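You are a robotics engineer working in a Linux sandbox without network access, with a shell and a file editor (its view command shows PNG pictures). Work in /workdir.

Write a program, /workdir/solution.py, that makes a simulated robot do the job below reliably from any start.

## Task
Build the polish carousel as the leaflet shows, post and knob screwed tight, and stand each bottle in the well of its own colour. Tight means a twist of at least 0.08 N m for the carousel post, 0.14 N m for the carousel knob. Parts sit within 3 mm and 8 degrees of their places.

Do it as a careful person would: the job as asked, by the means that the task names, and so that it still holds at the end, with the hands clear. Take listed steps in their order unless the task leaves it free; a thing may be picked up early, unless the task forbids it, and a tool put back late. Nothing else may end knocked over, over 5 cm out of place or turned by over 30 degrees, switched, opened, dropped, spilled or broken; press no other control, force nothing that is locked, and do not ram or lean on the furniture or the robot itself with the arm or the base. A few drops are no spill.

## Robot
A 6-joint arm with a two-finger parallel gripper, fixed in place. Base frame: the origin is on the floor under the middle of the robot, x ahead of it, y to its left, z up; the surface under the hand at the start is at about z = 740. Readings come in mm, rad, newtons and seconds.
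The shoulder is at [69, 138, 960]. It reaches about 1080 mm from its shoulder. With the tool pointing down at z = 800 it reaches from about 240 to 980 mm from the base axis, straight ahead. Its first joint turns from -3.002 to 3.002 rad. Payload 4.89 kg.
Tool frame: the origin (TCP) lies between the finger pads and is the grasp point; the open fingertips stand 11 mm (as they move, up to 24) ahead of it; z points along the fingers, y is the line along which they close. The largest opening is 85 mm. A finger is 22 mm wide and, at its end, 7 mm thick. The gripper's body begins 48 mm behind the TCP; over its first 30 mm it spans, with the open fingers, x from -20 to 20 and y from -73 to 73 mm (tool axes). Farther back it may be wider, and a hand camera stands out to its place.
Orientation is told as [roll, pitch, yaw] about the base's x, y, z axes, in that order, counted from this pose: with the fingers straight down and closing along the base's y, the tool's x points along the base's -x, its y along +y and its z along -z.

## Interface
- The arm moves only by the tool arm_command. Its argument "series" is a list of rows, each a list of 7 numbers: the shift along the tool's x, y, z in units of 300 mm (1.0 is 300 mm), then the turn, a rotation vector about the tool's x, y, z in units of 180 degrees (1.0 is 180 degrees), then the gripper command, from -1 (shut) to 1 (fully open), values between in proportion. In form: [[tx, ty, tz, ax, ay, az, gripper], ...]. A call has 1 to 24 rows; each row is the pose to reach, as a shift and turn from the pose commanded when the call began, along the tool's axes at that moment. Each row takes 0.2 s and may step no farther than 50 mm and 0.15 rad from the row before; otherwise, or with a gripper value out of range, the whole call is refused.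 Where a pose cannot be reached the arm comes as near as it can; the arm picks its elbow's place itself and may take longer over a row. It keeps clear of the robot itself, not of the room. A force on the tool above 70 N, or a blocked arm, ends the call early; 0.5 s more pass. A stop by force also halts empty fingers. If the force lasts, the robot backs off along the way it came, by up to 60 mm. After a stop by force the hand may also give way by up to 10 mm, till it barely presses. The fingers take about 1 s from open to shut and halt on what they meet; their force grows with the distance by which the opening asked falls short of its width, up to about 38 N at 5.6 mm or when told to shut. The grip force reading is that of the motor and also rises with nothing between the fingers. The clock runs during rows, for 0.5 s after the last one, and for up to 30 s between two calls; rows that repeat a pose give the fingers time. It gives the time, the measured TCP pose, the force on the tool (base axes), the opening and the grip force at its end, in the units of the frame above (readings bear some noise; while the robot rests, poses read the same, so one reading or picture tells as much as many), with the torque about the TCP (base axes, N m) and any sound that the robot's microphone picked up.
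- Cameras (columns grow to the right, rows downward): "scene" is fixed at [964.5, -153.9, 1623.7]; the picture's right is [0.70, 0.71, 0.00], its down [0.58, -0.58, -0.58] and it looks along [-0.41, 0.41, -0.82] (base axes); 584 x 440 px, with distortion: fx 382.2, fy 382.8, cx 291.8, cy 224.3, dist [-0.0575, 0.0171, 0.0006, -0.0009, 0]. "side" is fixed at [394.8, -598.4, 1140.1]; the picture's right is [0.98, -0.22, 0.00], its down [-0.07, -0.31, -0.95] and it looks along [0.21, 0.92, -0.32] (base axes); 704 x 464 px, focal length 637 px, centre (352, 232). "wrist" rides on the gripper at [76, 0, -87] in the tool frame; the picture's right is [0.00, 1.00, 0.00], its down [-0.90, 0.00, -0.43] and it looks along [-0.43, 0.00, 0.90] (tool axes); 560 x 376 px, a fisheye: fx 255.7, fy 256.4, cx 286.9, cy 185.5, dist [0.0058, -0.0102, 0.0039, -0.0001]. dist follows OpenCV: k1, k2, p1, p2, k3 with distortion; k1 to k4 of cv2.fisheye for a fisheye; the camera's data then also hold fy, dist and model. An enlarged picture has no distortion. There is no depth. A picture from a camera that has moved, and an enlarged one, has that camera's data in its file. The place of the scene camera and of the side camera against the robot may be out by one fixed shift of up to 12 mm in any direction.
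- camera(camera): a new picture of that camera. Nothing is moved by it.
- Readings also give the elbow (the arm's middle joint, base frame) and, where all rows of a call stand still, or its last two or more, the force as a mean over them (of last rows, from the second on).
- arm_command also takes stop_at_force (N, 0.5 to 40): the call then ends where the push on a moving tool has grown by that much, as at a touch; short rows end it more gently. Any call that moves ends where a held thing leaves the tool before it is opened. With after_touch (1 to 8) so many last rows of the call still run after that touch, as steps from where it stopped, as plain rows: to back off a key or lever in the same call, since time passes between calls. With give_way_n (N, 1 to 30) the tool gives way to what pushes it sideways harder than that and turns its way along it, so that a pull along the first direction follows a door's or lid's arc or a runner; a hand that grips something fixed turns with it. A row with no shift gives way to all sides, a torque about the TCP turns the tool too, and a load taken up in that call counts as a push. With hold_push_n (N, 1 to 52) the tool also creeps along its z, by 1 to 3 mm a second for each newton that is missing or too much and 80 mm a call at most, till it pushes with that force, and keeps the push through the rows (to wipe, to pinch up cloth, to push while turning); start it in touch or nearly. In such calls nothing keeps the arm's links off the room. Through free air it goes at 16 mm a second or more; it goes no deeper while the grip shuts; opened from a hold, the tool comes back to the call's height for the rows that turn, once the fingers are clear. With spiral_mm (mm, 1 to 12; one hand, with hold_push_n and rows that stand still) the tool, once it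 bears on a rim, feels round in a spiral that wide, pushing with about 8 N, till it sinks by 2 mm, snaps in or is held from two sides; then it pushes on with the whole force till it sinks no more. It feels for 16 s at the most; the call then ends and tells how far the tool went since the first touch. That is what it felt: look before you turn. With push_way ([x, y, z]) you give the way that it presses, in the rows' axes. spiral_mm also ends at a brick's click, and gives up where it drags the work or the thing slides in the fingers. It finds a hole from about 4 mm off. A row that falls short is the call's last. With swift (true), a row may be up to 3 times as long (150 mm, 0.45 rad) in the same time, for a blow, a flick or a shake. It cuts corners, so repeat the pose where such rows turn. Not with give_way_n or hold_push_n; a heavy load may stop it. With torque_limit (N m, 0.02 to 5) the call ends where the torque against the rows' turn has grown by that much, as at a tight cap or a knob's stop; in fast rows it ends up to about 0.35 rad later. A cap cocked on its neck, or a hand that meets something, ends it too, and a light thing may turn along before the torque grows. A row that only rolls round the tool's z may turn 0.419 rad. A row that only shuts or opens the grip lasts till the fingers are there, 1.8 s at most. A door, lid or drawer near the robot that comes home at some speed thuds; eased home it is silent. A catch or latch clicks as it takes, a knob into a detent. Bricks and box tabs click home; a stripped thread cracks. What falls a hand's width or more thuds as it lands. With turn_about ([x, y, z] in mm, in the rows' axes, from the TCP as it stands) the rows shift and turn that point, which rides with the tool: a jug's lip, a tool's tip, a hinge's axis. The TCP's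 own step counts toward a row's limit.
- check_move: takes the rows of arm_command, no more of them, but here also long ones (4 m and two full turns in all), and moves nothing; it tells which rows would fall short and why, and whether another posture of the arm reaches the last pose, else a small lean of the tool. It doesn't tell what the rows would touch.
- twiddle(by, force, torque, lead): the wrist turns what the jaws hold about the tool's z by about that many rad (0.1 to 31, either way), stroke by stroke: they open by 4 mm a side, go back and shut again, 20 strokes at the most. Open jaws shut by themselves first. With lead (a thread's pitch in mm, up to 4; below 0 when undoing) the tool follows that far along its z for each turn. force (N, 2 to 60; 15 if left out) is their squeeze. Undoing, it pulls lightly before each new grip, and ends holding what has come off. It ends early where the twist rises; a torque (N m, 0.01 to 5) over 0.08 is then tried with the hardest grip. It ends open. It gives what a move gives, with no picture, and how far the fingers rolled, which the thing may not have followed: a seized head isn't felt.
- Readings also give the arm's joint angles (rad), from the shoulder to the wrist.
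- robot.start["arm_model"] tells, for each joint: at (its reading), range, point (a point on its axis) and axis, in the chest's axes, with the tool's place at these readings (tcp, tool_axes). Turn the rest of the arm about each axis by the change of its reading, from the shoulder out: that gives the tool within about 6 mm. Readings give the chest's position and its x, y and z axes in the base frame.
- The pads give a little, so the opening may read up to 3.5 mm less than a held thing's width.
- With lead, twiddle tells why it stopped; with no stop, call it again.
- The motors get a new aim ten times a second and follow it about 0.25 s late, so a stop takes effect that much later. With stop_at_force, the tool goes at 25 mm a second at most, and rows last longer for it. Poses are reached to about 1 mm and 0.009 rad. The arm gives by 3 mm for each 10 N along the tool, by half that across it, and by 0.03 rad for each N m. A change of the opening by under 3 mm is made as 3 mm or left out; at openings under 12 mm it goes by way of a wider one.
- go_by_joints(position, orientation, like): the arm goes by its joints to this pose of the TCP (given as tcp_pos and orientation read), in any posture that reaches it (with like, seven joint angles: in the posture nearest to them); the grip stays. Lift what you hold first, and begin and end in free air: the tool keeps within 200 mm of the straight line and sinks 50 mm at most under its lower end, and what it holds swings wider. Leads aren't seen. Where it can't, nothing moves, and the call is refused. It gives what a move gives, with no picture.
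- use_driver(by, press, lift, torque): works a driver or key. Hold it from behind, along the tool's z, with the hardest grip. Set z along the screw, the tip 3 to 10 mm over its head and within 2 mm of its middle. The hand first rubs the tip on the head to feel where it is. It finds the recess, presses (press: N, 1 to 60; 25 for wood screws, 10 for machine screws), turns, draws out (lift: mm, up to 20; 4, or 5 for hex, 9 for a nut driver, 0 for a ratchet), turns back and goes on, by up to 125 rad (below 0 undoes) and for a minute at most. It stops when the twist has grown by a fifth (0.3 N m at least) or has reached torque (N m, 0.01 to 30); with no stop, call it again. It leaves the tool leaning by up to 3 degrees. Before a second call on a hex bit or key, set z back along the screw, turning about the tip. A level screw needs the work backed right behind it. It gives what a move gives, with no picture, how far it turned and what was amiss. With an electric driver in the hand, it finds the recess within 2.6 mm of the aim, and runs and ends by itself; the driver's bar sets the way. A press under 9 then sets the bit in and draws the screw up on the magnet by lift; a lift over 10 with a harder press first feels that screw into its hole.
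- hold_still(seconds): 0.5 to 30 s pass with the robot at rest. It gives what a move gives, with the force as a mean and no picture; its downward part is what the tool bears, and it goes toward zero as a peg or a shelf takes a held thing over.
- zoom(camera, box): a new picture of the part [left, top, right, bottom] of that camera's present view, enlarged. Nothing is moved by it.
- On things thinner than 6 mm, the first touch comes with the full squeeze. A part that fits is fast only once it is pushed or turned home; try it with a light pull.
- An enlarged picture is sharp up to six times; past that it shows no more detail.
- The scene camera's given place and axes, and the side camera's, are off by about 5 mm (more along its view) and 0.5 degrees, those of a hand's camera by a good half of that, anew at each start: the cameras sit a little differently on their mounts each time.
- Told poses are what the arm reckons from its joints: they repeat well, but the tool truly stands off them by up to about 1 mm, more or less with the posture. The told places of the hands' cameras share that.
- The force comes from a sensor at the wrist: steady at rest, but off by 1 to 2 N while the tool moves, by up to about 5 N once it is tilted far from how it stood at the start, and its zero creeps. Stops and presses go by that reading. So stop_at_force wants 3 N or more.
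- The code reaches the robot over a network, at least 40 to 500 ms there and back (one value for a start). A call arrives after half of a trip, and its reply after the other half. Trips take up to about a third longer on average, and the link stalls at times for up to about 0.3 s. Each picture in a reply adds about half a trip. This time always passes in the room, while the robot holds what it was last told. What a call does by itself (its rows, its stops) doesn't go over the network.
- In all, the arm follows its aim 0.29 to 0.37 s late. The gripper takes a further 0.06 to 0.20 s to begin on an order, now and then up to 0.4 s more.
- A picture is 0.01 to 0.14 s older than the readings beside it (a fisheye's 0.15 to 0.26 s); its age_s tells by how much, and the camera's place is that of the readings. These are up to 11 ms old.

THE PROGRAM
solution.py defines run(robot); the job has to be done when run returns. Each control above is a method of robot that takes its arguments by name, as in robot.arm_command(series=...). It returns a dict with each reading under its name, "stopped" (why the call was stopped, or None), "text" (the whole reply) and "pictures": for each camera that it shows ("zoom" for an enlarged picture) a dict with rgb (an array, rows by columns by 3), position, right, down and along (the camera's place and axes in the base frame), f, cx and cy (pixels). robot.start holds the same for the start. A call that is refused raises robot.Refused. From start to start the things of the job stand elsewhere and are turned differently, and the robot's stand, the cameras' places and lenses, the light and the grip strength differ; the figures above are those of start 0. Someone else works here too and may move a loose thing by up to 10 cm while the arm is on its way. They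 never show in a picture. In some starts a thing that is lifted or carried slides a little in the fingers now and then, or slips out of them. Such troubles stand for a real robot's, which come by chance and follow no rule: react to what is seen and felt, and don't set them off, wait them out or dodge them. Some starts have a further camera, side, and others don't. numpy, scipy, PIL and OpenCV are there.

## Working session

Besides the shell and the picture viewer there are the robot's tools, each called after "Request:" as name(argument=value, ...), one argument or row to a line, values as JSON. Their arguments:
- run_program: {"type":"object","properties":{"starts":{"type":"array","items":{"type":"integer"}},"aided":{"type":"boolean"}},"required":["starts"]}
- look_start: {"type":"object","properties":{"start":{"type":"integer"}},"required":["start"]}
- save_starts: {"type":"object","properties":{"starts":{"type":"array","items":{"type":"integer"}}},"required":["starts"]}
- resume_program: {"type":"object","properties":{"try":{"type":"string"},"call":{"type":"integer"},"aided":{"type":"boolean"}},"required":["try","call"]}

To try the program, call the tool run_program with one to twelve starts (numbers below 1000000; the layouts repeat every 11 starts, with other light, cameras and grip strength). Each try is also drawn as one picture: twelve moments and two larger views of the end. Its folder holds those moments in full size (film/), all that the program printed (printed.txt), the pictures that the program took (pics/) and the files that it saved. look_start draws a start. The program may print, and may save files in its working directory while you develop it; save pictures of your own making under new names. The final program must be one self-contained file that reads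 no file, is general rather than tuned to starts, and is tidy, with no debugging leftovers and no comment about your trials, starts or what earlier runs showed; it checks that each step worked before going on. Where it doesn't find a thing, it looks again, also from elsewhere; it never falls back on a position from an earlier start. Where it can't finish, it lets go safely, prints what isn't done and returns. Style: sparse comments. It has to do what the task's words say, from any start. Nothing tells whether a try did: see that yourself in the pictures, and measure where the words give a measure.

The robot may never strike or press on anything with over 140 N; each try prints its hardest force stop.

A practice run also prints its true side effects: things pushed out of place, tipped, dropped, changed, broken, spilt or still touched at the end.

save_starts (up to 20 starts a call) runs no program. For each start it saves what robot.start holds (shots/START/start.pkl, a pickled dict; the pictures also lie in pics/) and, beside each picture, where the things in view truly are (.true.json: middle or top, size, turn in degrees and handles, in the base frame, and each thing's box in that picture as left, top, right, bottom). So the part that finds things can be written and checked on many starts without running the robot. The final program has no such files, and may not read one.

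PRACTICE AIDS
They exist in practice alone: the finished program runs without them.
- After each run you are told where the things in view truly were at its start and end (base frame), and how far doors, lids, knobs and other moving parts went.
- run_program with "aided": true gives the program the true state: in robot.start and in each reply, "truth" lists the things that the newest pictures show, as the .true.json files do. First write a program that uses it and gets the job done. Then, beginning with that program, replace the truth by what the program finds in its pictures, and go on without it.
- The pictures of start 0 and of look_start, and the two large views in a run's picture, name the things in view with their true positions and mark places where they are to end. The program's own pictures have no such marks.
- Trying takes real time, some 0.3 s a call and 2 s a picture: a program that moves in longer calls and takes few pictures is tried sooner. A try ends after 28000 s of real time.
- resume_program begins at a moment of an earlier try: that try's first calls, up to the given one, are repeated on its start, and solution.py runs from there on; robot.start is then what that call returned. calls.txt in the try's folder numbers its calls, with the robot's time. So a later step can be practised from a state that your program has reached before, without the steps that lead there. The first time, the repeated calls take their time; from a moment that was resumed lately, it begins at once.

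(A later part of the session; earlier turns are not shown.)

```bash
cd /workdir && sed -n 1020,1520p solution.py
```

```text
    def __init__(self, robot):
        self.arm = Arm(robot)
        self.home = self.arm.tcp, self.arm.axes
        self.bench = None
        self.hold = self.first_hold = self.taken_from = None

    # ----- looking -----

    def go(self, tcp, axes):
        if self.bench and self.bench.placed:
            self.arm.travel(*self.bench.route(tcp, axes, self.hold))
        else:
            self.arm.travel((at_height(self.arm.aim, max(self.arm.aim[2], tcp[2])), self.arm.aim_axes), (tcp, axes))

    def look(self, point, radius):
        view = self.arm.look(point, radius)
        if self.bench:
            self.bench.ground.gauge_light(view)
        return view

    def look_from(self, point, distance, radius, yaw=0.0, lean=0.0):
        self.go(*self.arm.vantage(point, distance, yaw, lean))
        view = self.look(point, radius)
        if self.hold:
            view.blank(self.held().outline(view.eye, 2)[0] + 3 * circle(4)[:, None])
        return view

    def find_mat(self):
        mat_z = TABLE_Z + MAT_THICKNESS
        for bearing in (0, 0.7, -0.7, 1.4, -1.4):
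            spot, views = turn(bearing * UP) @ at_height(self.home[0], mat_z), []
            try:
                for _ in range(5):
                    views.append(self.look_from(spot, 580, 900))
                    ground = Ground(views, mat_z)
                    if norm(ground.centre - spot) < 40:
                        return ground, views
                    spot = ground.centre
            except Trouble as trouble:
                print(trouble)
        raise Trouble('the mat is not to be found')

    def get_bearings(self):
        """Finds the mat and all on it, and gauges the camera's mounting on the large tier."""
        arm, self.bench = self.arm, None
        ground, views = self.find_mat()
        grid = grid_around(550, 5) + ground.centre
        tiers = sweep(views, postures('large tier', False), grid, ground.outside(grid) < 60, ())
        if not tiers:
            raise Trouble('the large tier is not to be seen')
        tier = max(tiers, key=lambda t: t.score)
        views = [self.look_from(tier.middle, distance, 110, yaw, lean)
                 for distance, yaw, lean in ((370, -1.4, 0), (420, 0, -0.45), (390, 1.6, 0.35))]
        tier = refine(views, tier, [5, 5, 3, 0, 0, 0.1], (6, 5, 4, 3, 2, 1.2, 0.7, 0.5), mount=arm.mount)
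        if tier.score < 0.7:
            arm.mount[:] = 0
            raise Trouble('the pictures of the large tier do not agree')
        self.bench = Bench(arm, ground)
        scan = self.scan()
        self.bench.ground = Ground(scan, tier.pos[2])
        self.take_stock(scan)
        hollow = [t for t in self.bench.loose.values() if t.kind in ('post', 'pink sleeve', 'black sleeve')]
        self.bench.pegs += [Thing('peg', t.pos) for t in hollow if t.upright]  # each may hide one
        for yaw in (1.9, -1.2):
            tcp, axes = arm.vantage(tier.middle, 190, yaw)
            self.go(self.bench.raised(tcp, axes, None, self.bench.columns(), True), axes)
            views.append(self.look(tier.middle, 110))
        if min(refine([view], tier, [3, 3, 3, 0, 0, 0.05]).score for view in views[-2:]) > 0.7:
            tier = refine(views, tier, [5, 5, 3, 0, 0, 0.1], (2, 1.2, 0.7, 0.5, 0.4), mount=arm.mount)
            self.bench.ground.mat_z = self.bench.centre[2] = tier.pos[2]

    def scan(self, attempt=0):
        ground = self.bench.ground
        if not self.hold:
            self.arm.grip(WIDEST)
        lanes = np.linspace(-1, 1, 12) * (ground.half[1] + 70)
        if ground.local(self.arm.tcp)[1] > 0:
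            lanes = lanes[::-1]
        spots = [[-70 if (i + attempt) % 2 else 80, y, 0] for i, y in enumerate(lanes)]
        yaw = (0, 0.5, -0.5)[attempt % 3]
        return [self.look_from(ground.centre + ground.axes @ spot, 410, 220, yaw) for spot in spots]

    def missing(self):
        known = [*self.bench.placed, *self.bench.loose, self.hold and self.hold.name]
        return [name for name in NAMES if name not in known]

    def take_stock(self, views, afresh=True):
        """Works out from a scan what is on the carousel and where the other things are."""
        bench = self.bench
        for view in views:
            bench.ground.gauge_light(view)
        if bench.placed:
            self.follow_carousel(views)
        known, bench.loose = bench.loose, {}
        for name, thing in known.items():
            seen = refine(views, thing, slack_of(thing), (3, 1.5, 1), thing.axes)
            if not afresh and name not in bench.placed and seen.score > 1.4 * thing.least_score:
                if colour_gap(colour_of(views, seen), name) < 0.45 and name not in BOTTLES:
                    bench.loose[name] = seen
        found = recognise(views, bench.ground, self.missing(), bench.things())
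        if 'post' in self.missing() and 'post' not in found:
            leaning = [leaning_post(views, peg) for peg in bench.pegs]
            found.update(choose(views, leaning, ['post'], [*bench.things(), *found.values()]))
        for name in BOTTLES.keys() & found:
            found[name] = index_wells(views, found[name])
        if not bench.placed:
            if 'base' not in found:
                raise Trouble('the base is not to be seen')
            bench.centre, bench.placed = at_height(found.pop('base').pos, bench.ground.mat_z), ['base']
        bench.loose = {name: bench.ground.bear(thing) for name, thing in {**bench.loose, **found}.items()}
        bench.pegs += find_pegs(views, bench.ground, bench.things() + bench.pegs)

    def follow_carousel(self, views):
        bench = self.bench
        for name in [n for n in BOTTLES if n in bench.placed] or ['base']:
            part, others = bench.seat(name), bench.things(but=name)
            seen = refine(views, part, slack_of(part), (3, 2, 1), others=others)
            if seen.score < LEAST_SCORE[name]:
                seen = search(views, part, 110, 5, [p.posed(part.pos) for p in postures(name, False)])
                seen = refine(views, seen, slack_of(part), (5, 3, 2, 1))
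                if name in BOTTLES:
                    seen = index_wells(views, seen)
            bench.recentre(seen)
        for step in STEPS:
            for name in step:
                if name in self.missing() and self.is_seated(views, name, LEAST_SCORE):
                    bench.placed.append(name)
                elif name in TIER_OF and name in bench.placed and not self.is_seated(views, name):
                    bench.placed.remove(name)
            if step[0] not in TIER_OF and step[0] not in bench.placed:
                break

    def is_seated(self, views, name, least=LEAST_SCORE_AT_PLACE):
        seat = self.bench.seat(name)
        others = [self.bench.seat(n) for n in self.bench.placed if n != name]
        seen = refine(views, seat, [1, 1, 1, 0.02, 0.02, 0.05], (3.5, 2.5, 1.5, 1, 0.6), others=others)
        return seen.score > least[seat.kind] and norm(seen.middle - seat.middle) < 3.5

    def sight(self, thing, wide):
        """The loose thing as it is seen from here; trouble if it or a neighbour is not where it was."""
        bench = self.bench
        view = self.look(thing.middle, 130) if wide else self.look(*thing.head)
        others = bench.things(but=thing.name)
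        seen = bench.ground.bear(refit([view], thing, slack_of(thing), 6 if thing.upright else 18, others))
        swapped = thing.kind == 'bottle' and colour_gap(colour_of([view], seen, others), thing.name) > 0.8
        if swapped or seen.score < LEAST_SCORE_AT_PLACE[thing.kind]:
            raise Trouble(f'the {thing.label} is not where it was')
        for other in bench.loose.values():
            rest = bench.things(but=other.name)
            if other.name != thing.name and view.edges_of(other, 3, rest)[3].mean() > 0.8:
                if search([view], other, 4.5, 1.5, others=rest).score < 0.22:
                    raise Trouble(f'the {other.label} is not where it was')
        bench.loose[thing.name] = seen
        return seen

    def sight_top(self, name, tcp, axes):
        """Measures the top of post or knob from two sides, with the arm posed as it will be to work there."""
        bench, views = self.bench, []
        part = bench.seat(name)
        self.arm.grip(70.0)
        for side in (-40, 40):
            self.go(tcp + side * axes[:, 1], axes)
            views.append(self.look(part.along(part.height - 12), 30))
        seen = refit(views, part, [3, 3, 1, 0.003, 0.003, 0], 6, bench.things(but=name))
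        if seen.score < LEAST_SCORE_CLOSE_UP:
            raise Trouble(f'the {name} is not where it was')
        bench.recentre(seen)

    def sight_platform(self):
        """Looks past the held thing at the base or tier that it goes onto."""
        bench, held = self.bench, self.held()
        name = TIER_OF.get(held.name, 'large tier' if 'large tier' in bench.placed else 'base')
        part, others = bench.seat(name), bench.things(but=name) + [held]
        view = self.look(part.middle, part.radius + 10)
        if view.edges_of(part, 3, others)[3].mean() > 0.15:
            seen = refine([view], part, [3, 3, 1, 0, 0, 0.1], (5, 3, 2, 1.2, 0.7, 0.5), others=others)
            if seen.score < 0.4:
                raise Trouble(f'the {name} is not where it was')
            if held.kind in ('bottle', 'post') or norm((seen.pos - part.pos)[:2]) > 3:
                bench.recentre(seen)

    # ----- carrying -----

    def held(self, hold=None):
        arm, hold = self.arm, hold or self.hold
        return hold.posed(arm.tcp + arm.axes @ hold.pos, arm.axes @ hold.axes)

    def is_gripping(self):
        return self.hold is not None and abs(self.arm.width - width_of(self.hold)) < 5.5

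    def sight_held(self):
        """Measures how the thing sits in the fingers now, as far as it can be made out."""
        arm, held = self.arm, self.held(self.first_hold)
        if not self.is_gripping():
            raise Trouble(f'the {held.label} is not in the fingers')
        if is_endwise(self.hold):
            return
        across, pivot = arm.axes[:, 1], arm.tcp + 14 * arm.axes[:, 2]
        view = self.look([held.pos, held.along(held.height)], held.radius + 12)
        seen = fit_in_hand(view, held, across, pivot, 0.36)
        if seen.score < 0.45:
            swung = fit_in_hand(self.look(pivot, held.height), held, across, pivot, 1.6)
            seen = swung if swung.score > max(seen.score + 0.1, 0.45) else seen
        if seen.score > LEAST_SCORE_IN_HAND:
            self.hold = seen.within(arm.tcp, arm.axes)

    def take(self, thing, pose):
        arm, relative = self.arm, thing.within(*pose)
        arm.opening = width_of(relative) + FINGER_PLAY
        self.go(pose[0] + HOVER * UP, pose[1])
        thing = self.sight(thing, wide=True)
        tcp, axes = tool_pose(thing, relative)
        arm.travel((tcp + 45 * UP, axes), step=20, settle=1)
        if arm.shift(tcp - arm.aim, 4.5, touch=6, settle=2):
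            raise Trouble(f'the hand met something on its way to the {thing.label}')
        thing = self.sight(thing, wide=not thing.upright)
        off = tool_pose(thing, relative)[0] - arm.tcp
        if norm(off) > 1.5:
            arm.shift(off, settle=2)
        arm.grip(0.0)
        centred = thing.posed(thing.pos - arm.axes[:, 1] * (arm.axes[:, 1] @ (thing.middle - arm.tcp)))
        self.hold = self.first_hold = centred.within(arm.tcp, arm.axes)
        self.taken_from = thing
        if not self.is_gripping():
            raise Trouble(f'the fingers did not close on the {thing.label}')
        del self.bench.loose[thing.name]

    def hover(self, place, height, nudge=0.0):
        """Brings the held thing exactly over the place."""
        arm = self.arm
        for _ in range(4):
            held = self.held()
            if place.kind not in BOTTLES:
                place = place.posed(place.pos, turn_onto(held.axis, place.axis) @ held.axes)
            tcp, axes = tool_pose(place.posed(place.pos + height * UP + nudge), self.hold)
            off, tip = tcp - arm.tcp, turn_of(axes @ arm.axes.T)
            if norm(tip) > 0.15:
                self.carry_over([place], height)
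                continue
            if norm(tip) < 0.012:
                off, tip = place.pos + height * UP + nudge - held.pos, 0 * tip
                if norm(off[:2]) < 0.6 and abs(off[2]) < 3:
                    break
            arm.travel((arm.aim + off, turn(tip) @ arm.aim_axes), step=15)

    def lower(self, place, entry, force, overrun=6):
        """Lowers the held thing until it bears; returns how far it then is above the place."""
        for end, step in ((entry + 5, 4.5), (entry - 14, 1.2), (5, 4.5), (-overrun, 1.2)):
            drop = self.held().middle[2] - place.middle[2] - max(end, -overrun)
            if drop > 1 and self.arm.shift(-drop * UP, step, touch=force):
                break
        return self.held().middle[2] - place.middle[2]

    def carry_over(self, places, height):
        """Carries the held thing over whichever place suits the hand best, and returns that place."""
        spins = [0.0] if self.hold.kind in BOTTLES else None
        costs, poses = self.bench.options(places, self.hold, spins)
        costs += [abs(self.arm.heading(*pose) - self.arm.heading(self.arm.tcp, self.arm.axes)) for pose in poses]
        if not np.isfinite(costs).any():
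            raise Trouble(f'the {self.hold.label} cannot be put down as it is held')
        tcp, axes = poses[costs.argmin()]
        self.go(tcp + height * UP, axes)
        return places[costs.argmin() * len(places) // len(poses)]

    def let_go(self):
        arm, self.hold = self.arm, None
        arm.grip(arm.width + FINGER_PLAY - 4)
        arm.travel((self.bench.raised(arm.aim + 20 * UP, arm.aim_axes, None, self.bench.columns()), arm.aim_axes),
                   step=20)

    def set_down(self, places, leeway=np.inf):
        place = self.carry_over(places, 25)
        self.sight_held()
        self.hover(place, 20)
        if self.lower(place, 10, 4, overrun=45) > leeway:
            self.bench.pegs.append(Thing('peg', self.bench.ground.under(place.middle)))
            raise Trouble(f'something is under the {place.label}')
        self.bench.loose[place.name] = place
        self.let_go()

    def insert(self, seat, rim):
        """Feels the held thing past the rim, which is so far above its seat, and down to the seat."""
        on_post = seat.kind not in ('bottle', *THREAD_START)
        force, mouth = (10, 25) if on_post else (4, 2.5)
        for nudge in [0.0, 0.0, *(1.6 * circle(6)[[3, 0, 4, 1, 2, 5]])]:
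            self.hover(seat, rim + 8, nudge)
            left = self.lower(seat, rim, force)
            if seat.name in THREAD_START:
                if abs(left) < 2.5:
                    return
            elif -5 < left < rim - mouth:
                if left > 2.5:
                    self.arm.shift(2 * UP)
                    left = self.lower(seat, rim, 1.7 * force)
                if left < 7:
                    return
            self.arm.shift((seat.pos[2] + rim + 12 - self.held().pos[2]) * UP, 6, settle=2)
            self.sight_held()
        raise Trouble(f'the {seat.label} does not go into its place')

    def mount(self):
        """Puts the held thing at its place in the carousel."""
        bench, name = self.bench, self.hold.name
        rim = {'bottle': 12, 'post': 6, 'knob': 1}.get(self.hold.kind) or POST_TOP - SEATS[name]
        self.carry_over([bench.seat(name)], rim + 20)
        self.sight_held()
        self.sight_platform()
        seat = bench.seat(name)
        self.insert(seat, rim)
        if name in THREAD_START and points_down(self.arm.axes):
            self.hold = None
            bench.placed.append(name)
            return self.screw(name)
        self.let_go()
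        if not self.is_seated([self.look(*seat.head)], name):
            raise Trouble(f'the {seat.label} is not to be seen at its place')
        bench.placed.append(name)

    def screw(self, name):
        """Turns the part between the fingers down its thread until it bears the full twist."""
        arm, bench = self.arm, self.bench
        for _ in range(7):
            reply = arm.robot.twiddle(by=13, force=20, torque=TIGHTENING_TORQUE[name], lead=THREAD_LEAD)
            arm.rest()
            arm.opening = arm.width
            sunk = reply['fingers rolled'] * THREAD_LEAD / (2 * np.pi)
            bench.thread_left[name] = max(bench.thread_left[name] - sunk, 0)
            seat = bench.seat(name)
            view = self.look(seat.along(seat.height - 12), 30)
            part = refit([view], seat, [2, 2, 0.3, 0, 0, 0], 4.5, bench.things(but=name))
            if part.score < LEAST_SCORE_AT_PLACE[name]:
                raise Trouble(f'the {name} is not to be seen on its thread')
            bench.recentre(part)
            if 'torque asked for' in (reply['stopped'] or ''):
                if bench.thread_left[name] > 2.5:
                    raise Trouble(f'the {name} jams high on its thread')
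                del bench.thread_left[name]
                return self.let_go()
            tcp = part.along(GRIPS[name].height + GRIPS[name].depths[0])
            arm.travel((tcp, turn_onto(arm.axes[:, 2], -UP) @ arm.axes), step=5)
        raise Trouble(f'the {name} does not come tight')

    def tighten(self, name):
        """Goes back to a part that sits loose on its thread."""
        arm, bench = self.arm, self.bench
        part = bench.seat(name)
        plan = bench.plan(part, [part])
        if not plan or not points_down(plan.take[1]):
            raise Trouble(f'the hand does not get at the {name}')
        tcp, axes = plan.take
        self.sight_top(name, tcp + 60 * UP, axes)
        tcp = tcp + bench.seat(name).pos - part.pos
        arm.opening = GRIPS[name].width + FINGER_PLAY
        self.go(tcp + 60 * UP, axes)
        if arm.shift(tcp - arm.aim, 4.5, touch=6, settle=2):
            raise Trouble(f'the hand met something on its way to the {name}')
        self.screw(name)

    # ----- the steps -----

    def free_spot(self, thing):
        """A bare spot on the mat with room round it, clear of the carousel and within easy reach."""
        bench, ground = self.bench, self.bench.ground
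        grid = grid_around(ground.half - 30, 4) @ ground.axes.T + at_height(ground.centre, ground.mat_z)
        views, flaws = [], 0.0
        for _ in range(5):
            room = room_at(grid, [*bench.columns(), (*bench.centre[:2], CAROUSEL_RADIUS + 10, 0)])
            room = np.minimum(np.minimum(room, 20 - ground.outside(grid)), 70 if thing.upright else 130)
            stretch = np.maximum(abs(norm(grid[..., :2]) - 600) - 120, 0)
            merit = room - 0.02 * norm(grid - thing.pos) - 0.3 * stretch - flaws
            best = np.unravel_index(merit.argmax(), merit.shape)
            if views and edginess(views, grid, 20)[best] < 0.08:
                return grid[best]
            views.append(self.look_from(grid[best], 300, 130))
            edges = edginess(views, grid, 20)
            flaws = 500 * edges * (edges < 0.99)
        raise Trouble('there is no bare spot on the mat')

    def resting_places(self, thing):
        """The ways in which the thing can stand on a free spot, then those in which it can lie there."""
        spot = self.free_spot(thing)
        yield [thing.posed(spot, thing.axes if thing.upright else np.eye(3))]
        yield [thing.laid(spot, np.arctan2(spot[1], spot[0]) + side) for side in (-1.9, -1.57, 1.57, 1.9)]

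    def move_aside(self, thing):
        """Stands the thing on a free spot; one that lies may be laid there, so that it can be stood up next."""
        for places in self.resting_places(thing):
            plan = (places[0].upright or not thing.upright) and self.bench.plan(thing, places)
            if plan:
                self.take(thing, plan.take)
                self.set_down(places, leeway=7)
                return True
        return False

    def make_room(self, thing):
        """Moves the thing, or failing that a neighbour, to where the hand gets at it."""
        gaps = {name: side_gaps(t.columns(), thing.columns()).min() for name, t in self.bench.loose.items()}
        names = [name for name in sorted(gaps, key=gaps.get) if gaps[name] < 45 and name not in BOTTLES]
        if not any(self.move_aside(self.bench.loose[name]) for name in names):
            raise Trouble(f'the hand does not get at the {thing.label}')

    def advance(self, names):
        """Does the next thing that a step of the leaflet needs."""
        bench = self.bench
        if self.hold:
            return self.mount()
        if names[0] in bench.placed:
            return self.tighten(names[0])
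        things = [bench.loose[name] for name in names if name in bench.loose]
        if not things:
            raise Trouble(f'the {Thing(names[0]).label} is not to be seen')
        things.sort(key=lambda t: (not t.upright, norm(t.pos - bench.centre)))
        if names == ['large tier']:
            bench.yaws['large tier'] = things[0].yaw
            for other in bench.loose.values():
                if side_gaps(other.columns(), [(*bench.centre[:2], CAROUSEL_RADIUS, 0)]).min() < 8:
                    if other is not things[0]:
                        return self.make_room(other)
        for thing in things:
            plan = thing.upright and bench.plan(thing, [bench.seat(thing.name)])
            if plan and (thing.name not in THREAD_START or points_down(plan.put[1])):
                if thing.kind not in ('bottle', 'post'):
                    tcp, axes = plan.put
                    self.sight_top('post', tcp + (POST_TOP + 5 - SEATS[thing.name]) * UP, axes)
                self.take(thing, plan.take)
                return self.mount()
        return self.make_room(things[0])

    def free_hand(self):
        """Puts down what the hand holds, if possible where it came from, and lifts the hand clear."""
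        if not self.is_gripping():
            return self.let_go()
        for places in chain([[self.taken_from]], self.resting_places(self.taken_from)):
            if np.isfinite(self.bench.options(places, self.hold)[0]).any():
                return self.set_down(places)
        raise Trouble(f'the {self.hold.label} cannot be put down as it is held')

    def recover(self, count):
        """Finds out how things stand. At first the post stays in the hand meanwhile, as it topples easily."""
        self.arm.rest()
        if not (self.is_gripping() and self.hold.name == 'post' and count < 2):
            self.free_hand()
        for attempt in range(count, count + 2):
            self.take_stock(self.scan(attempt), afresh=attempt % 3 == 2)
            if not self.missing():
                break

    def inspect(self):
        middle = self.bench.centre + POST_TOP / 2 * UP
        self.arm.grip(WIDEST)
        self.follow_carousel([self.look_from(middle, 330, 140, yaw) for yaw in (2.0, 0.0, -2.0)])

    def build(self):
        for attempt in range(3):
            try:
                self.get_bearings()
                break
            except Trouble as trouble:
                print(trouble)
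                if attempt == 2:
                    raise
        bench, unsure, setbacks, fewest = self.bench, bool(self.missing()), 0, len(NAMES)
        for _ in range(5 * len(NAMES)):
            try:
                if unsure:
                    self.recover(max(setbacks - 1, 0))
                    unsure = False
                if bench.undone(NAMES):
                    self.advance(next(filter(None, map(bench.undone, STEPS))))
                if not bench.undone(NAMES):
                    self.inspect()
                if not bench.undone(NAMES):
                    return
            except Trouble as trouble:
                print(trouble)
                bench.bad_poses.append((self.arm.tcp, self.arm.axes))
                unsure, setbacks = True, setbacks + 1
                if setbacks > 6:
                    raise
            if len(bench.undone(NAMES)) < fewest:
                fewest, setbacks = len(bench.undone(NAMES)), 0
        raise Trouble('no headway')


def run(robot):
    job = Job(robot)
    try:
        job.build()
        print('the carousel is built, post and knob are tight, and all bottles stand in their wells')
    except (Trouble, robot.Refused) as trouble:
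        undone = job.bench.undone(NAMES[1:]) if job.bench else NAMES[1:]
        print(f'stopped: {trouble}; not done: {", ".join(Thing(name).label for name in undone)}')
    try:
        job.arm.rest()
        if job.bench and job.bench.placed:
            job.free_hand()
        job.go(*job.home)
    except (Trouble, robot.Refused) as trouble:
        print(f'the hand could not withdraw: {trouble}')
```

Request:
run_program(
  starts=[100,101,102,103,104,105,106],
)

```text
start 100: the program ran to its end; ended at 1743 s after 617 calls; force stops 0; side effects: none; picture: runs/027_start100/film.png
truly, at the start (base frame, mm): red lacquer middle [394.0, 369.0, 780.0], turned -70.0 degrees; orange lacquer middle [586.0, 640.0, 780.0], turned -62.0 degrees; yellow lacquer middle [587.0, 881.0, 774.0], turned 118.0 degrees; green lacquer middle [434.0, 733.0, 780.0], turned 68.0 degrees; teal lacquer middle [365.0, 772.0, 780.0], turned -13.0 degrees; blue lacquer middle [469.0, 876.0, 754.0], turned 1.0 degrees; purple lacquer middle [322.0, 606.0, 780.0], turned -109.0 degrees; pink lacquer middle [374.0, 712.0, 780.0], turned -154.0 degrees; large tier middle [512.0, 178.0, 761.0], turned -90.0 degrees; white lacquer middle [548.0, 796.0, 780.0], turned -118.0 degrees; beige lacquer middle [425.0, 551.0, 780.0], turned -42.0 degrees; brown lacquer middle [474.0, 630.0, 780.0], turned -84.0 degrees; grey lacquer middle [345.0, 881.0, 774.0], turned -4.0 degrees; black lacquer middle [572.0, 548.0, 780.0], turned -90.0 degrees; small tier middle [321.0, 175.0, 761.0], turned -162.0 degrees; pink sleeve middle [339.0, 461.0, 772.0], turned -179.0 degrees
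truly, at the end (base frame, mm): red lacquer middle [438.0, 442.0, 807.0], turned -62.0 degrees; orange lacquer middle [459.0, 387.0, 807.0], turned -23.0 degrees; yellow lacquer middle [514.0, 363.0, 807.0], turned 158.0 degrees; green lacquer middle [570.0, 383.0, 807.0], turned 28.0 degrees; teal lacquer middle [593.0, 439.0, 807.0], turned -23.0 degrees; blue lacquer middle [572.0, 495.0, 807.0], turned 113.0 degrees; purple lacquer middle [517.0, 518.0, 807.0], turned -109.0 degrees; pink lacquer middle [462.0, 497.0, 807.0], turned -133.0 degrees; large tier middle [515.0, 440.0, 783.0], turned -91.0 degrees; white lacquer middle [475.0, 441.0, 889.0], turned -168.0 degrees; beige lacquer middle [502.0, 402.0, 889.0], turned -52.0 degrees; brown lacquer middle [547.0, 416.0, 889.0], turned -154.0 degrees; grey lacquer middle [547.0, 463.0, 889.0], turned 76.0 degrees; black lacquer middle [503.0, 479.0, 889.0], turned -51.0 degrees; small tier middle [515.0, 440.0, 865.0], turned -91.0 degrees; pink sleeve middle [515.0, 440.0, 824.0], turned 180.0 degrees
the knob is not where it was
the arm fell short of its pose
the arm fell short of its pose
the arm fell short of its pose
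the carousel is built, post and knob are tight, and all bottles stand in their wells

start 101: the program ran to its end; ended at 1070 s after 405 calls; force stops 0; side effects: none; picture: runs/027_start101/film.png
truly, at the start (base frame, mm): red lacquer middle [547.0, 377.0, 780.0], turned -115.0 degrees; orange lacquer middle [687.0, 580.0, 774.0], turned -160.0 degrees; yellow lacquer middle [443.0, 654.0, 774.0], turned 14.0 degrees; green lacquer middle [522.0, 683.0, 774.0], turned -152.0 degrees; teal lacquer middle [598.0, 646.0, 774.0], turned -76.0 degrees; blue lacquer middle [387.0, 646.0, 774.0], turned -121.0 degrees; purple lacquer middle [335.0, 369.0, 780.0], turned 68.0 degrees; pink lacquer middle [553.0, 517.0, 780.0], turned -50.0 degrees; large tier middle [562.0, -22.0, 761.0], turned -90.0 degrees; white lacquer middle [600.0, 572.0, 780.0], turned 3.0 degrees; beige lacquer middle [438.0, 346.0, 780.0], turned -122.0 degrees; brown lacquer middle [377.0, 441.0, 780.0], turned -70.0 degrees; grey lacquer middle [392.0, 529.0, 780.0], turned 174.0 degrees; black lacquer middle [601.0, 382.0, 780.0], turned -157.0 degrees; small tier middle [363.0, -67.0, 761.0], turned 167.0 degrees; pink sleeve middle [456.0, 161.0, 772.0], turned 167.0 degrees
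truly, at the end (base frame, mm): red lacquer middle [488.0, 241.0, 807.0], turned -122.0 degrees; orange lacquer middle [510.0, 186.0, 807.0], turned -81.0 degrees; yellow lacquer middle [565.0, 162.0, 807.0], turned -77.0 degrees; green lacquer middle [620.0, 184.0, 807.0], turned 168.0 degrees; teal lacquer middle [644.0, 239.0, 807.0], turned -86.0 degrees; blue lacquer middle [621.0, 295.0, 807.0], turned -160.0 degrees; purple lacquer middle [566.0, 318.0, 807.0], turned 67.0 degrees; pink lacquer middle [511.0, 296.0, 807.0], turned -81.0 degrees; large tier middle [565.0, 240.0, 783.0], turned -91.0 degrees; white lacquer middle [525.0, 242.0, 889.0], turned -37.0 degrees; beige lacquer middle [553.0, 203.0, 889.0], turned 98.0 degrees; brown lacquer middle [597.0, 217.0, 889.0], turned -130.0 degrees; grey lacquer middle [598.0, 264.0, 889.0], turned -16.0 degrees; black lacquer middle [553.0, 279.0, 889.0], turned 115.0 degrees; small tier middle [565.0, 240.0, 865.0], turned -91.0 degrees; pink sleeve middle [565.0, 240.0, 824.0], turned 137.0 degrees
the carousel is built, post and knob are tight, and all bottles stand in their wells

start 102: the program ran to its end; ended at 1103 s after 443 calls; force stops 0; side effects: none; picture: runs/027_start102/film.png
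truly, at the start (base frame, mm): red lacquer middle [534.0, 492.0, 780.0], turned -132.0 degrees; orange lacquer middle [621.0, 504.0, 780.0], turned 156.0 degrees; yellow lacquer middle [532.0, 773.0, 774.0], turned 110.0 degrees; green lacquer middle [467.0, 665.0, 780.0], turned -82.0 degrees; teal lacquer middle [442.0, 794.0, 774.0], turned -24.0 degrees; blue lacquer middle [639.0, 756.0, 774.0], turned -145.0 degrees; purple lacquer middle [453.0, 543.0, 780.0], turned -16.0 degrees; pink lacquer middle [390.0, 623.0, 780.0], turned 18.0 degrees; large tier middle [562.0, 78.0, 761.0], turned -90.0 degrees; white lacquer middle [350.0, 778.0, 774.0], turned 134.0 degrees; beige lacquer middle [457.0, 413.0, 780.0], turned 131.0 degrees; brown lacquer middle [547.0, 543.0, 780.0], turned -91.0 degrees; grey lacquer middle [562.0, 683.0, 780.0], turned -39.0 degrees; black lacquer middle [612.0, 445.0, 780.0], turned -40.0 degrees; small tier middle [367.0, 52.0, 761.0], turned -109.0 degrees; pink sleeve middle [452.0, 270.0, 772.0], turned -77.0 degrees
truly, at the end (base frame, mm): red lacquer middle [487.0, 342.0, 807.0], turned -132.0 degrees; orange lacquer middle [509.0, 286.0, 807.0], turned -155.0 degrees; yellow lacquer middle [564.0, 263.0, 807.0], turned 150.0 degrees; green lacquer middle [619.0, 284.0, 807.0], turned -122.0 degrees; teal lacquer middle [643.0, 339.0, 807.0], turned -53.0 degrees; blue lacquer middle [621.0, 395.0, 807.0], turned 105.0 degrees; purple lacquer middle [566.0, 418.0, 807.0], turned -16.0 degrees; pink lacquer middle [511.0, 397.0, 807.0], turned -22.0 degrees; large tier middle [565.0, 340.0, 783.0], turned -91.0 degrees; white lacquer middle [525.0, 342.0, 889.0], turned 74.0 degrees; beige lacquer middle [552.0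, 303.0, 889.0], turned -159.0 degrees; brown lacquer middle [597.0, 317.0, 889.0], turned -151.0 degrees; grey lacquer middle [599.0, 363.0, 889.0], turned 1.0 degrees; black lacquer middle [554.0, 379.0, 889.0], turned -119.0 degrees; small tier middle [565.0, 340.0, 865.0], turned -91.0 degrees; pink sleeve middle [565.0, 340.0, 824.0], turned -69.0 degrees
the carousel is built, post and knob are tight, and all bottles stand in their wells

start 103: the program ran to its end; ended at 1261 s after 481 calls; force stops 0; side effects: none; picture: runs/027_start103/film.png
truly, at the start (base frame, mm): red lacquer middle [597.0, 477.0, 780.0], turned -115.0 degrees; orange lacquer middle [715.0, 456.0, 780.0], turned 12.0 degrees; yellow lacquer middle [503.0, 756.0, 774.0], turned -53.0 degrees; green lacquer middle [625.0, 611.0, 780.0], turned -17.0 degrees; teal lacquer middle [422.0, 775.0, 754.0], turned 8.0 degrees; blue lacquer middle [564.0, 775.0, 774.0], turned -117.0 degrees; purple lacquer middle [392.0, 304.0, 780.0], turned 125.0 degrees; pink lacquer middle [667.0, 774.0, 774.0], turned 18.0 degrees; large tier middle [612.0, 78.0, 761.0], turned -90.0 degrees; white lacquer middle [675.0, 609.0, 780.0], turned -115.0 degrees; beige lacquer middle [487.0, 460.0, 780.0], turned -80.0 degrees; brown lacquer middle [597.0, 543.0, 780.0], turned -91.0 degrees; grey lacquer middle [429.0, 647.0, 780.0], turned 13.0 degrees; black lacquer middle [660.0, 447.0, 780.0], turned -137.0 degrees; small tier middle [414.0, 79.0, 761.0], turned 1.0 degrees; pink sleeve middle [505.0, 245.0, 772.0], turned 146.0 degrees
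truly, at the end (base frame, mm): red lacquer middle [538.0, 341.0, 807.0], turned -137.0 degrees; orange lacquer middle [559.0, 286.0, 807.0], turned 91.0 degrees; yellow lacquer middle [615.0, 263.0, 807.0], turned -53.0 degrees; green lacquer middle [670.0, 284.0, 807.0], turned -37.0 degrees; teal lacquer middle [694.0, 339.0, 807.0], turned 14.0 degrees; blue lacquer middle [671.0, 395.0, 807.0], turned 133.0 degrees; purple lacquer middle [616.0, 418.0, 807.0], turned 141.0 degrees; pink lacquer middle [561.0, 395.0, 807.0], turned -61.0 degrees; large tier middle [615.0, 340.0, 783.0], turned -91.0 degrees; white lacquer middle [575.0, 341.0, 889.0], turned -160.0 degrees; beige lacquer middle [603.0, 302.0, 889.0], turned -36.0 degrees; brown lacquer middle [648.0, 317.0, 889.0], turned -154.0 degrees; grey lacquer middle [649.0, 364.0, 889.0], turned -178.0 degrees; black lacquer middle [604.0, 379.0, 889.0], turned -57.0 degrees; small tier middle [615.0, 340.0, 865.0], turned -90.0 degrees; pink sleeve middle [615.0, 340.0, 824.0], turned 152.0 degrees
the carousel is built, post and knob are tight, and all bottles stand in their wells

start 104: the program ran to its end; ended at 1064 s after 409 calls; force stops 0; side effects: none; picture: runs/027_start104/film.png
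truly, at the start (base frame, mm): red lacquer middle [497.0, 477.0, 780.0], turned -115.0 degrees; orange lacquer middle [575.0, 543.0, 780.0], turned -78.0 degrees; yellow lacquer middle [486.0, 609.0, 780.0], turned 6.0 degrees; green lacquer middle [327.0, 647.0, 780.0], turned 40.0 degrees; teal lacquer middle [363.0, 756.0, 774.0], turned -66.0 degrees; blue lacquer middle [373.0, 699.0, 780.0], turned 108.0 degrees; purple lacquer middle [419.0, 543.0, 780.0], turned -93.0 degrees; pink lacquer middle [440.0, 753.0, 774.0], turned 179.0 degrees; large tier middle [512.0, 78.0, 761.0], turned -90.0 degrees; white lacquer middle [574.0, 775.0, 774.0], turned -34.0 degrees; beige lacquer middle [388.0, 495.0, 780.0], turned 25.0 degrees; brown lacquer middle [497.0, 543.0, 780.0], turned -91.0 degrees; grey lacquer middle [516.0, 682.0, 780.0], turned 115.0 degrees; black lacquer middle [566.0, 479.0, 780.0], turned -81.0 degrees; small tier middle [314.0, 60.0, 761.0], turned 58.0 degrees; pink sleeve middle [330.0, 358.0, 772.0], turned 26.0 degrees
truly, at the end (base frame, mm): red lacquer middle [437.0, 343.0, 807.0], turned -116.0 degrees; orange lacquer middle [459.0, 287.0, 807.0], turned -36.0 degrees; yellow lacquer middle [514.0, 262.0, 807.0], turned -83.0 degrees; green lacquer middle [569.0, 284.0, 807.0], turned -17.0 degrees; teal lacquer middle [594.0, 339.0, 807.0], turned -96.0 degrees; blue lacquer middle [572.0, 394.0, 807.0], turned 58.0 degrees; purple lacquer middle [517.0, 419.0, 807.0], turned -93.0 degrees; pink lacquer middle [462.0, 398.0, 807.0], turned -151.0 degrees; large tier middle [515.0, 340.0, 783.0], turned -92.0 degrees; white lacquer middle [476.0, 342.0, 889.0], turned -84.0 degrees; beige lacquer middle [502.0, 303.0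, 889.0], turned 54.0 degrees; brown lacquer middle [546.0, 315.0, 889.0], turned 28.0 degrees; grey lacquer middle [548.0, 363.0, 889.0], turned 114.0 degrees; black lacquer middle [505.0, 378.0, 889.0], turned -11.0 degrees; small tier middle [515.0, 340.0, 865.0], turned -92.0 degrees; pink sleeve middle [515.0, 340.0, 824.0], turned 22.0 degrees
the carousel is built, post and knob are tight, and all bottles stand in their wells

start 105: the program ran to its end; ended at 1265 s after 434 calls; force stops 0; side effects: none; picture: runs/027_start105/film.png
truly, at the start (base frame, mm): red lacquer middle [448.0, 380.0, 780.0], turned -94.0 degrees; orange lacquer middle [675.0, 493.0, 780.0], turned -78.0 degrees; yellow lacquer middle [573.0, 550.0, 780.0], turned -4.0 degrees; green lacquer middle [444.0, 572.0, 780.0], turned 178.0 degrees; teal lacquer middle [441.0, 625.0, 780.0], turned -67.0 degrees; blue lacquer middle [493.0, 728.0, 774.0], turned 61.0 degrees; purple lacquer middle [458.0, 455.0, 780.0], turned -75.0 degrees; pink lacquer middle [649.0, 683.0, 774.0], turned -24.0 degrees; large tier middle [612.0, 28.0, 761.0], turned -90.0 degrees; white lacquer middle [532.0, 719.0, 755.0], turned -172.0 degrees; beige lacquer middle [561.0, 427.0, 780.0], turned -50.0 degrees; brown lacquer middle [552.0, 480.0, 780.0], turned 99.0 degrees; grey lacquer middle [437.0, 710.0, 774.0], turned 28.0 degrees; black lacquer middle [651.0, 422.0, 780.0], turned 36.0 degrees; small tier middle [446.0, 40.0, 761.0], turned -90.0 degrees; pink sleeve middle [429.0, 315.0, 772.0], turned 1.0 degrees
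truly, at the end (base frame, mm): red lacquer middle [537.0, 291.0, 807.0], turned -85.0 degrees; orange lacquer middle [559.0, 236.0, 807.0], turned -29.0 degrees; yellow lacquer middle [614.0, 212.0, 807.0], turned -84.0 degrees; green lacquer middle [670.0, 234.0, 807.0], turned 128.0 degrees; teal lacquer middle [694.0, 289.0, 807.0], turned -67.0 degrees; blue lacquer middle [671.0, 345.0, 807.0], turned 71.0 degrees; purple lacquer middle [616.0, 368.0, 807.0], turned -74.0 degrees; pink lacquer middle [561.0, 345.0, 807.0], turned -34.0 degrees; large tier middle [615.0, 290.0, 783.0], turned -91.0 degrees; white lacquer middle [576.0, 290.0, 889.0], turned -95.0 degrees; beige lacquer middle [602.0, 253.0, 889.0], turned -60.0 degrees; brown lacquer middle [648.0, 265.0, 889.0], turned -131.0 degrees; grey lacquer middle [648.0, 313.0, 889.0], turned -161.0 degrees; black lacquer middle [604.0, 328.0, 889.0], turned 96.0 degrees; small tier middle [615.0, 290.0, 865.0], turned -91.0 degrees; pink sleeve middle [615.0, 290.0, 824.0], turned 80.0 degrees
the carousel is built, post and knob are tight, and all bottles stand in their wells

start 106: the program ran to its end; ended at 1429 s after 552 calls; force stops 0; side effects: none; picture: runs/027_start106/film.png
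truly, at the start (base frame, mm): red lacquer middle [597.0, 427.0, 780.0], turned -115.0 degrees; orange lacquer middle [716.0, 490.0, 780.0], turned -61.0 degrees; yellow lacquer middle [427.0, 728.0, 774.0], turned 7.0 degrees; green lacquer middle [431.0, 564.0, 780.0], turned 1.0 degrees; teal lacquer middle [589.0, 711.0, 774.0], turned -178.0 degrees; blue lacquer middle [651.0, 703.0, 774.0], turned 42.0 degrees; purple lacquer middle [545.0, 493.0, 780.0], turned -160.0 degrees; pink lacquer middle [496.0, 619.0, 780.0], turned 71.0 degrees; large tier middle [612.0, 28.0, 761.0], turned -90.0 degrees; white lacquer middle [652.0, 574.0, 780.0], turned 120.0 degrees; beige lacquer middle [504.0, 253.0, 780.0], turned -76.0 degrees; brown lacquer middle [597.0, 493.0, 780.0], turned -91.0 degrees; grey lacquer middle [492.0, 742.0, 774.0], turned 118.0 degrees; black lacquer middle [675.0, 427.0, 780.0], turned -67.0 degrees; small tier middle [440.0, 2.0, 761.0], turned -178.0 degrees; pink sleeve middle [441.0, 298.0, 772.0], turned -120.0 degrees
truly, at the end (base frame, mm): red lacquer middle [538.0, 290.0, 807.0], turned -150.0 degrees; orange lacquer middle [561.0, 235.0, 807.0], turned 19.0 degrees; yellow lacquer middle [616.0, 213.0, 807.0], turned 7.0 degrees; green lacquer middle [671.0, 235.0, 807.0], turned 15.0 degrees; teal lacquer middle [693.0, 291.0, 807.0], turned 177.0 degrees; blue lacquer middle [670.0, 346.0, 807.0], turned -41.0 degrees; purple lacquer middle [615.0, 369.0, 807.0], turned -150.0 degrees; pink lacquer middle [559.0, 345.0, 807.0], turned 41.0 degrees; large tier middle [615.0, 290.0, 783.0], turned -89.0 degrees; white lacquer middle [576.0, 290.0, 889.0], turned 90.0 degrees; beige lacquer middle [604.0, 252.0,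 889.0], turned -6.0 degrees; brown lacquer middle [649.0, 267.0, 889.0], turned 39.0 degrees; grey lacquer middle [648.0, 314.0, 889.0], turned -71.0 degrees; black lacquer middle [603.0, 329.0, 889.0], turned -167.0 degrees; small tier middle [616.0, 290.0, 865.0], turned -89.0 degrees; pink sleeve middle [615.0, 290.0, 824.0], turned -110.0 degrees
the green bottle does not go into its place
the carousel is built, post and knob are tight, and all bottles stand in their wells
```

```bash
cd /workdir && ls runs/027_start100 && cat runs/027_start100/printed.txt | head -20 && sed -n 1,5p runs/027_start100/calls.txt | cut -c1-300; ls runs/027_start100/pics | wc -l
```

```text
calls.txt
film
film.png
pics
printed.txt
solution.py
the knob is not where it was
the arm fell short of its pose
the arm fell short of its pose
the arm fell short of its pose
the carousel is built, post and knob are tight, and all bottles stand in their wells
1 2.9 s arm_command
2 3.3 s zoom
3 6.3 s arm_command
4 6.7 s zoom
5 33.8 s arm_command
410
```

View /workdir/runs/027_start100/film.png

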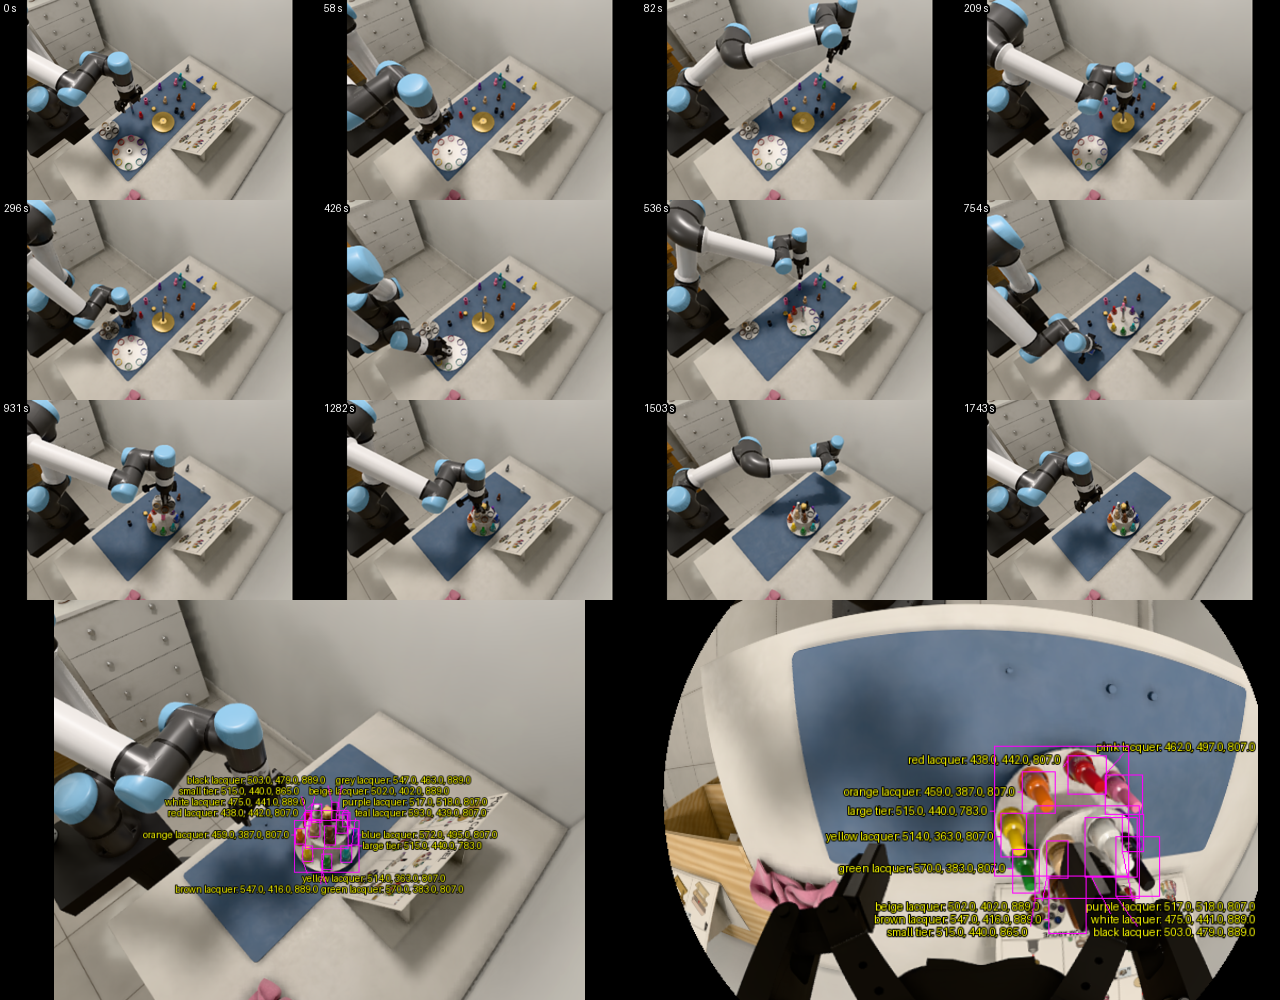

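```bash
cd /workdir && grep -n "hold_still\|twiddle" runs/027_start100/calls.txt | cut -d: -f2; ls runs/027_start100/pics | tail -150 | grep json | tr '\n' ' '; cat runs/027_start100/pics/$(ls runs/027_start100/pics | grep json | tail -1)
```

```text
53 209.3 s twiddle
54 210.7 s hold_still
57 248.8 s twiddle
58 250.2 s hold_still
87 317.1 s hold_still
385 1091.2 s twiddle
386 1092.6 s hold_still
389 1148.7 s twiddle
390 1150.1 s hold_still
393 1213.9 s twiddle
394 1215.3 s hold_still
471 1390.7 s hold_still
472 1392.1 s hold_still
513 1490.7 s hold_still
514 1492.1 s hold_still
555 1589.0 s hold_still
556 1590.4 s hold_still
614 1734.1 s hold_still
435_zoom.json 440_zoom.json 445_zoom.json 448_zoom.json 451_zoom.json 452_zoom.json 458_zoom.json 461_zoom.json 464_zoom.json 468_zoom.json 469_zoom.json 476_zoom.json 478_zoom.json 481_zoom.json 484_zoom.json 485_zoom.json 494_zoom.json 496_zoom.json 499_zoom.json 503_zoom.json 504_zoom.json 510_zoom.json 512_zoom.json 515_zoom.json 521_zoom.json 529_zoom.json 531_zoom.json 533_zoom.json 536_zoom.json 538_zoom.json 540_zoom.json 542_zoom.json 544_zoom.json 546_zoom.json 548_zoom.json 550_zoom.json 552_zoom.json 555_zoom.json 558_zoom.json 564_zoom.json 573_zoom.json 575_zoom.json 577_zoom.json 579_zoom.json 581_zoom.json 583_zoom.json 585_zoom.json 587_zoom.json 589_zoom.json 591_zoom.json 593_zoom.json 595_zoom.json 598_zoom.json 601_zoom.json 608_zoom.json 616_zoom.json 618_zoom.json 620_zoom.json 622_zoom.json 624_zoom.json 626_zoom.json 628_zoom.json 630_zoom.json 632_zoom.json 634_zoom.json 636_zoom.json 638_zoom.json 642_zoom.json 645_zoom.json 649_zoom.json 650_zoom.json 657_zoom.json 660_zoom.json 662_zoom.json 664_zoom.json {"position": [545.3, 503.2, 1161.3], "right": [0.9102, -0.414, -0.0032], "down": [-0.3732, -0.8238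, 0.4267], "along": [-0.1793, -0.3872, -0.9044], "f": 555.6, "cx": 259.4, "cy": 441.6, "age_s": 0.22}
```

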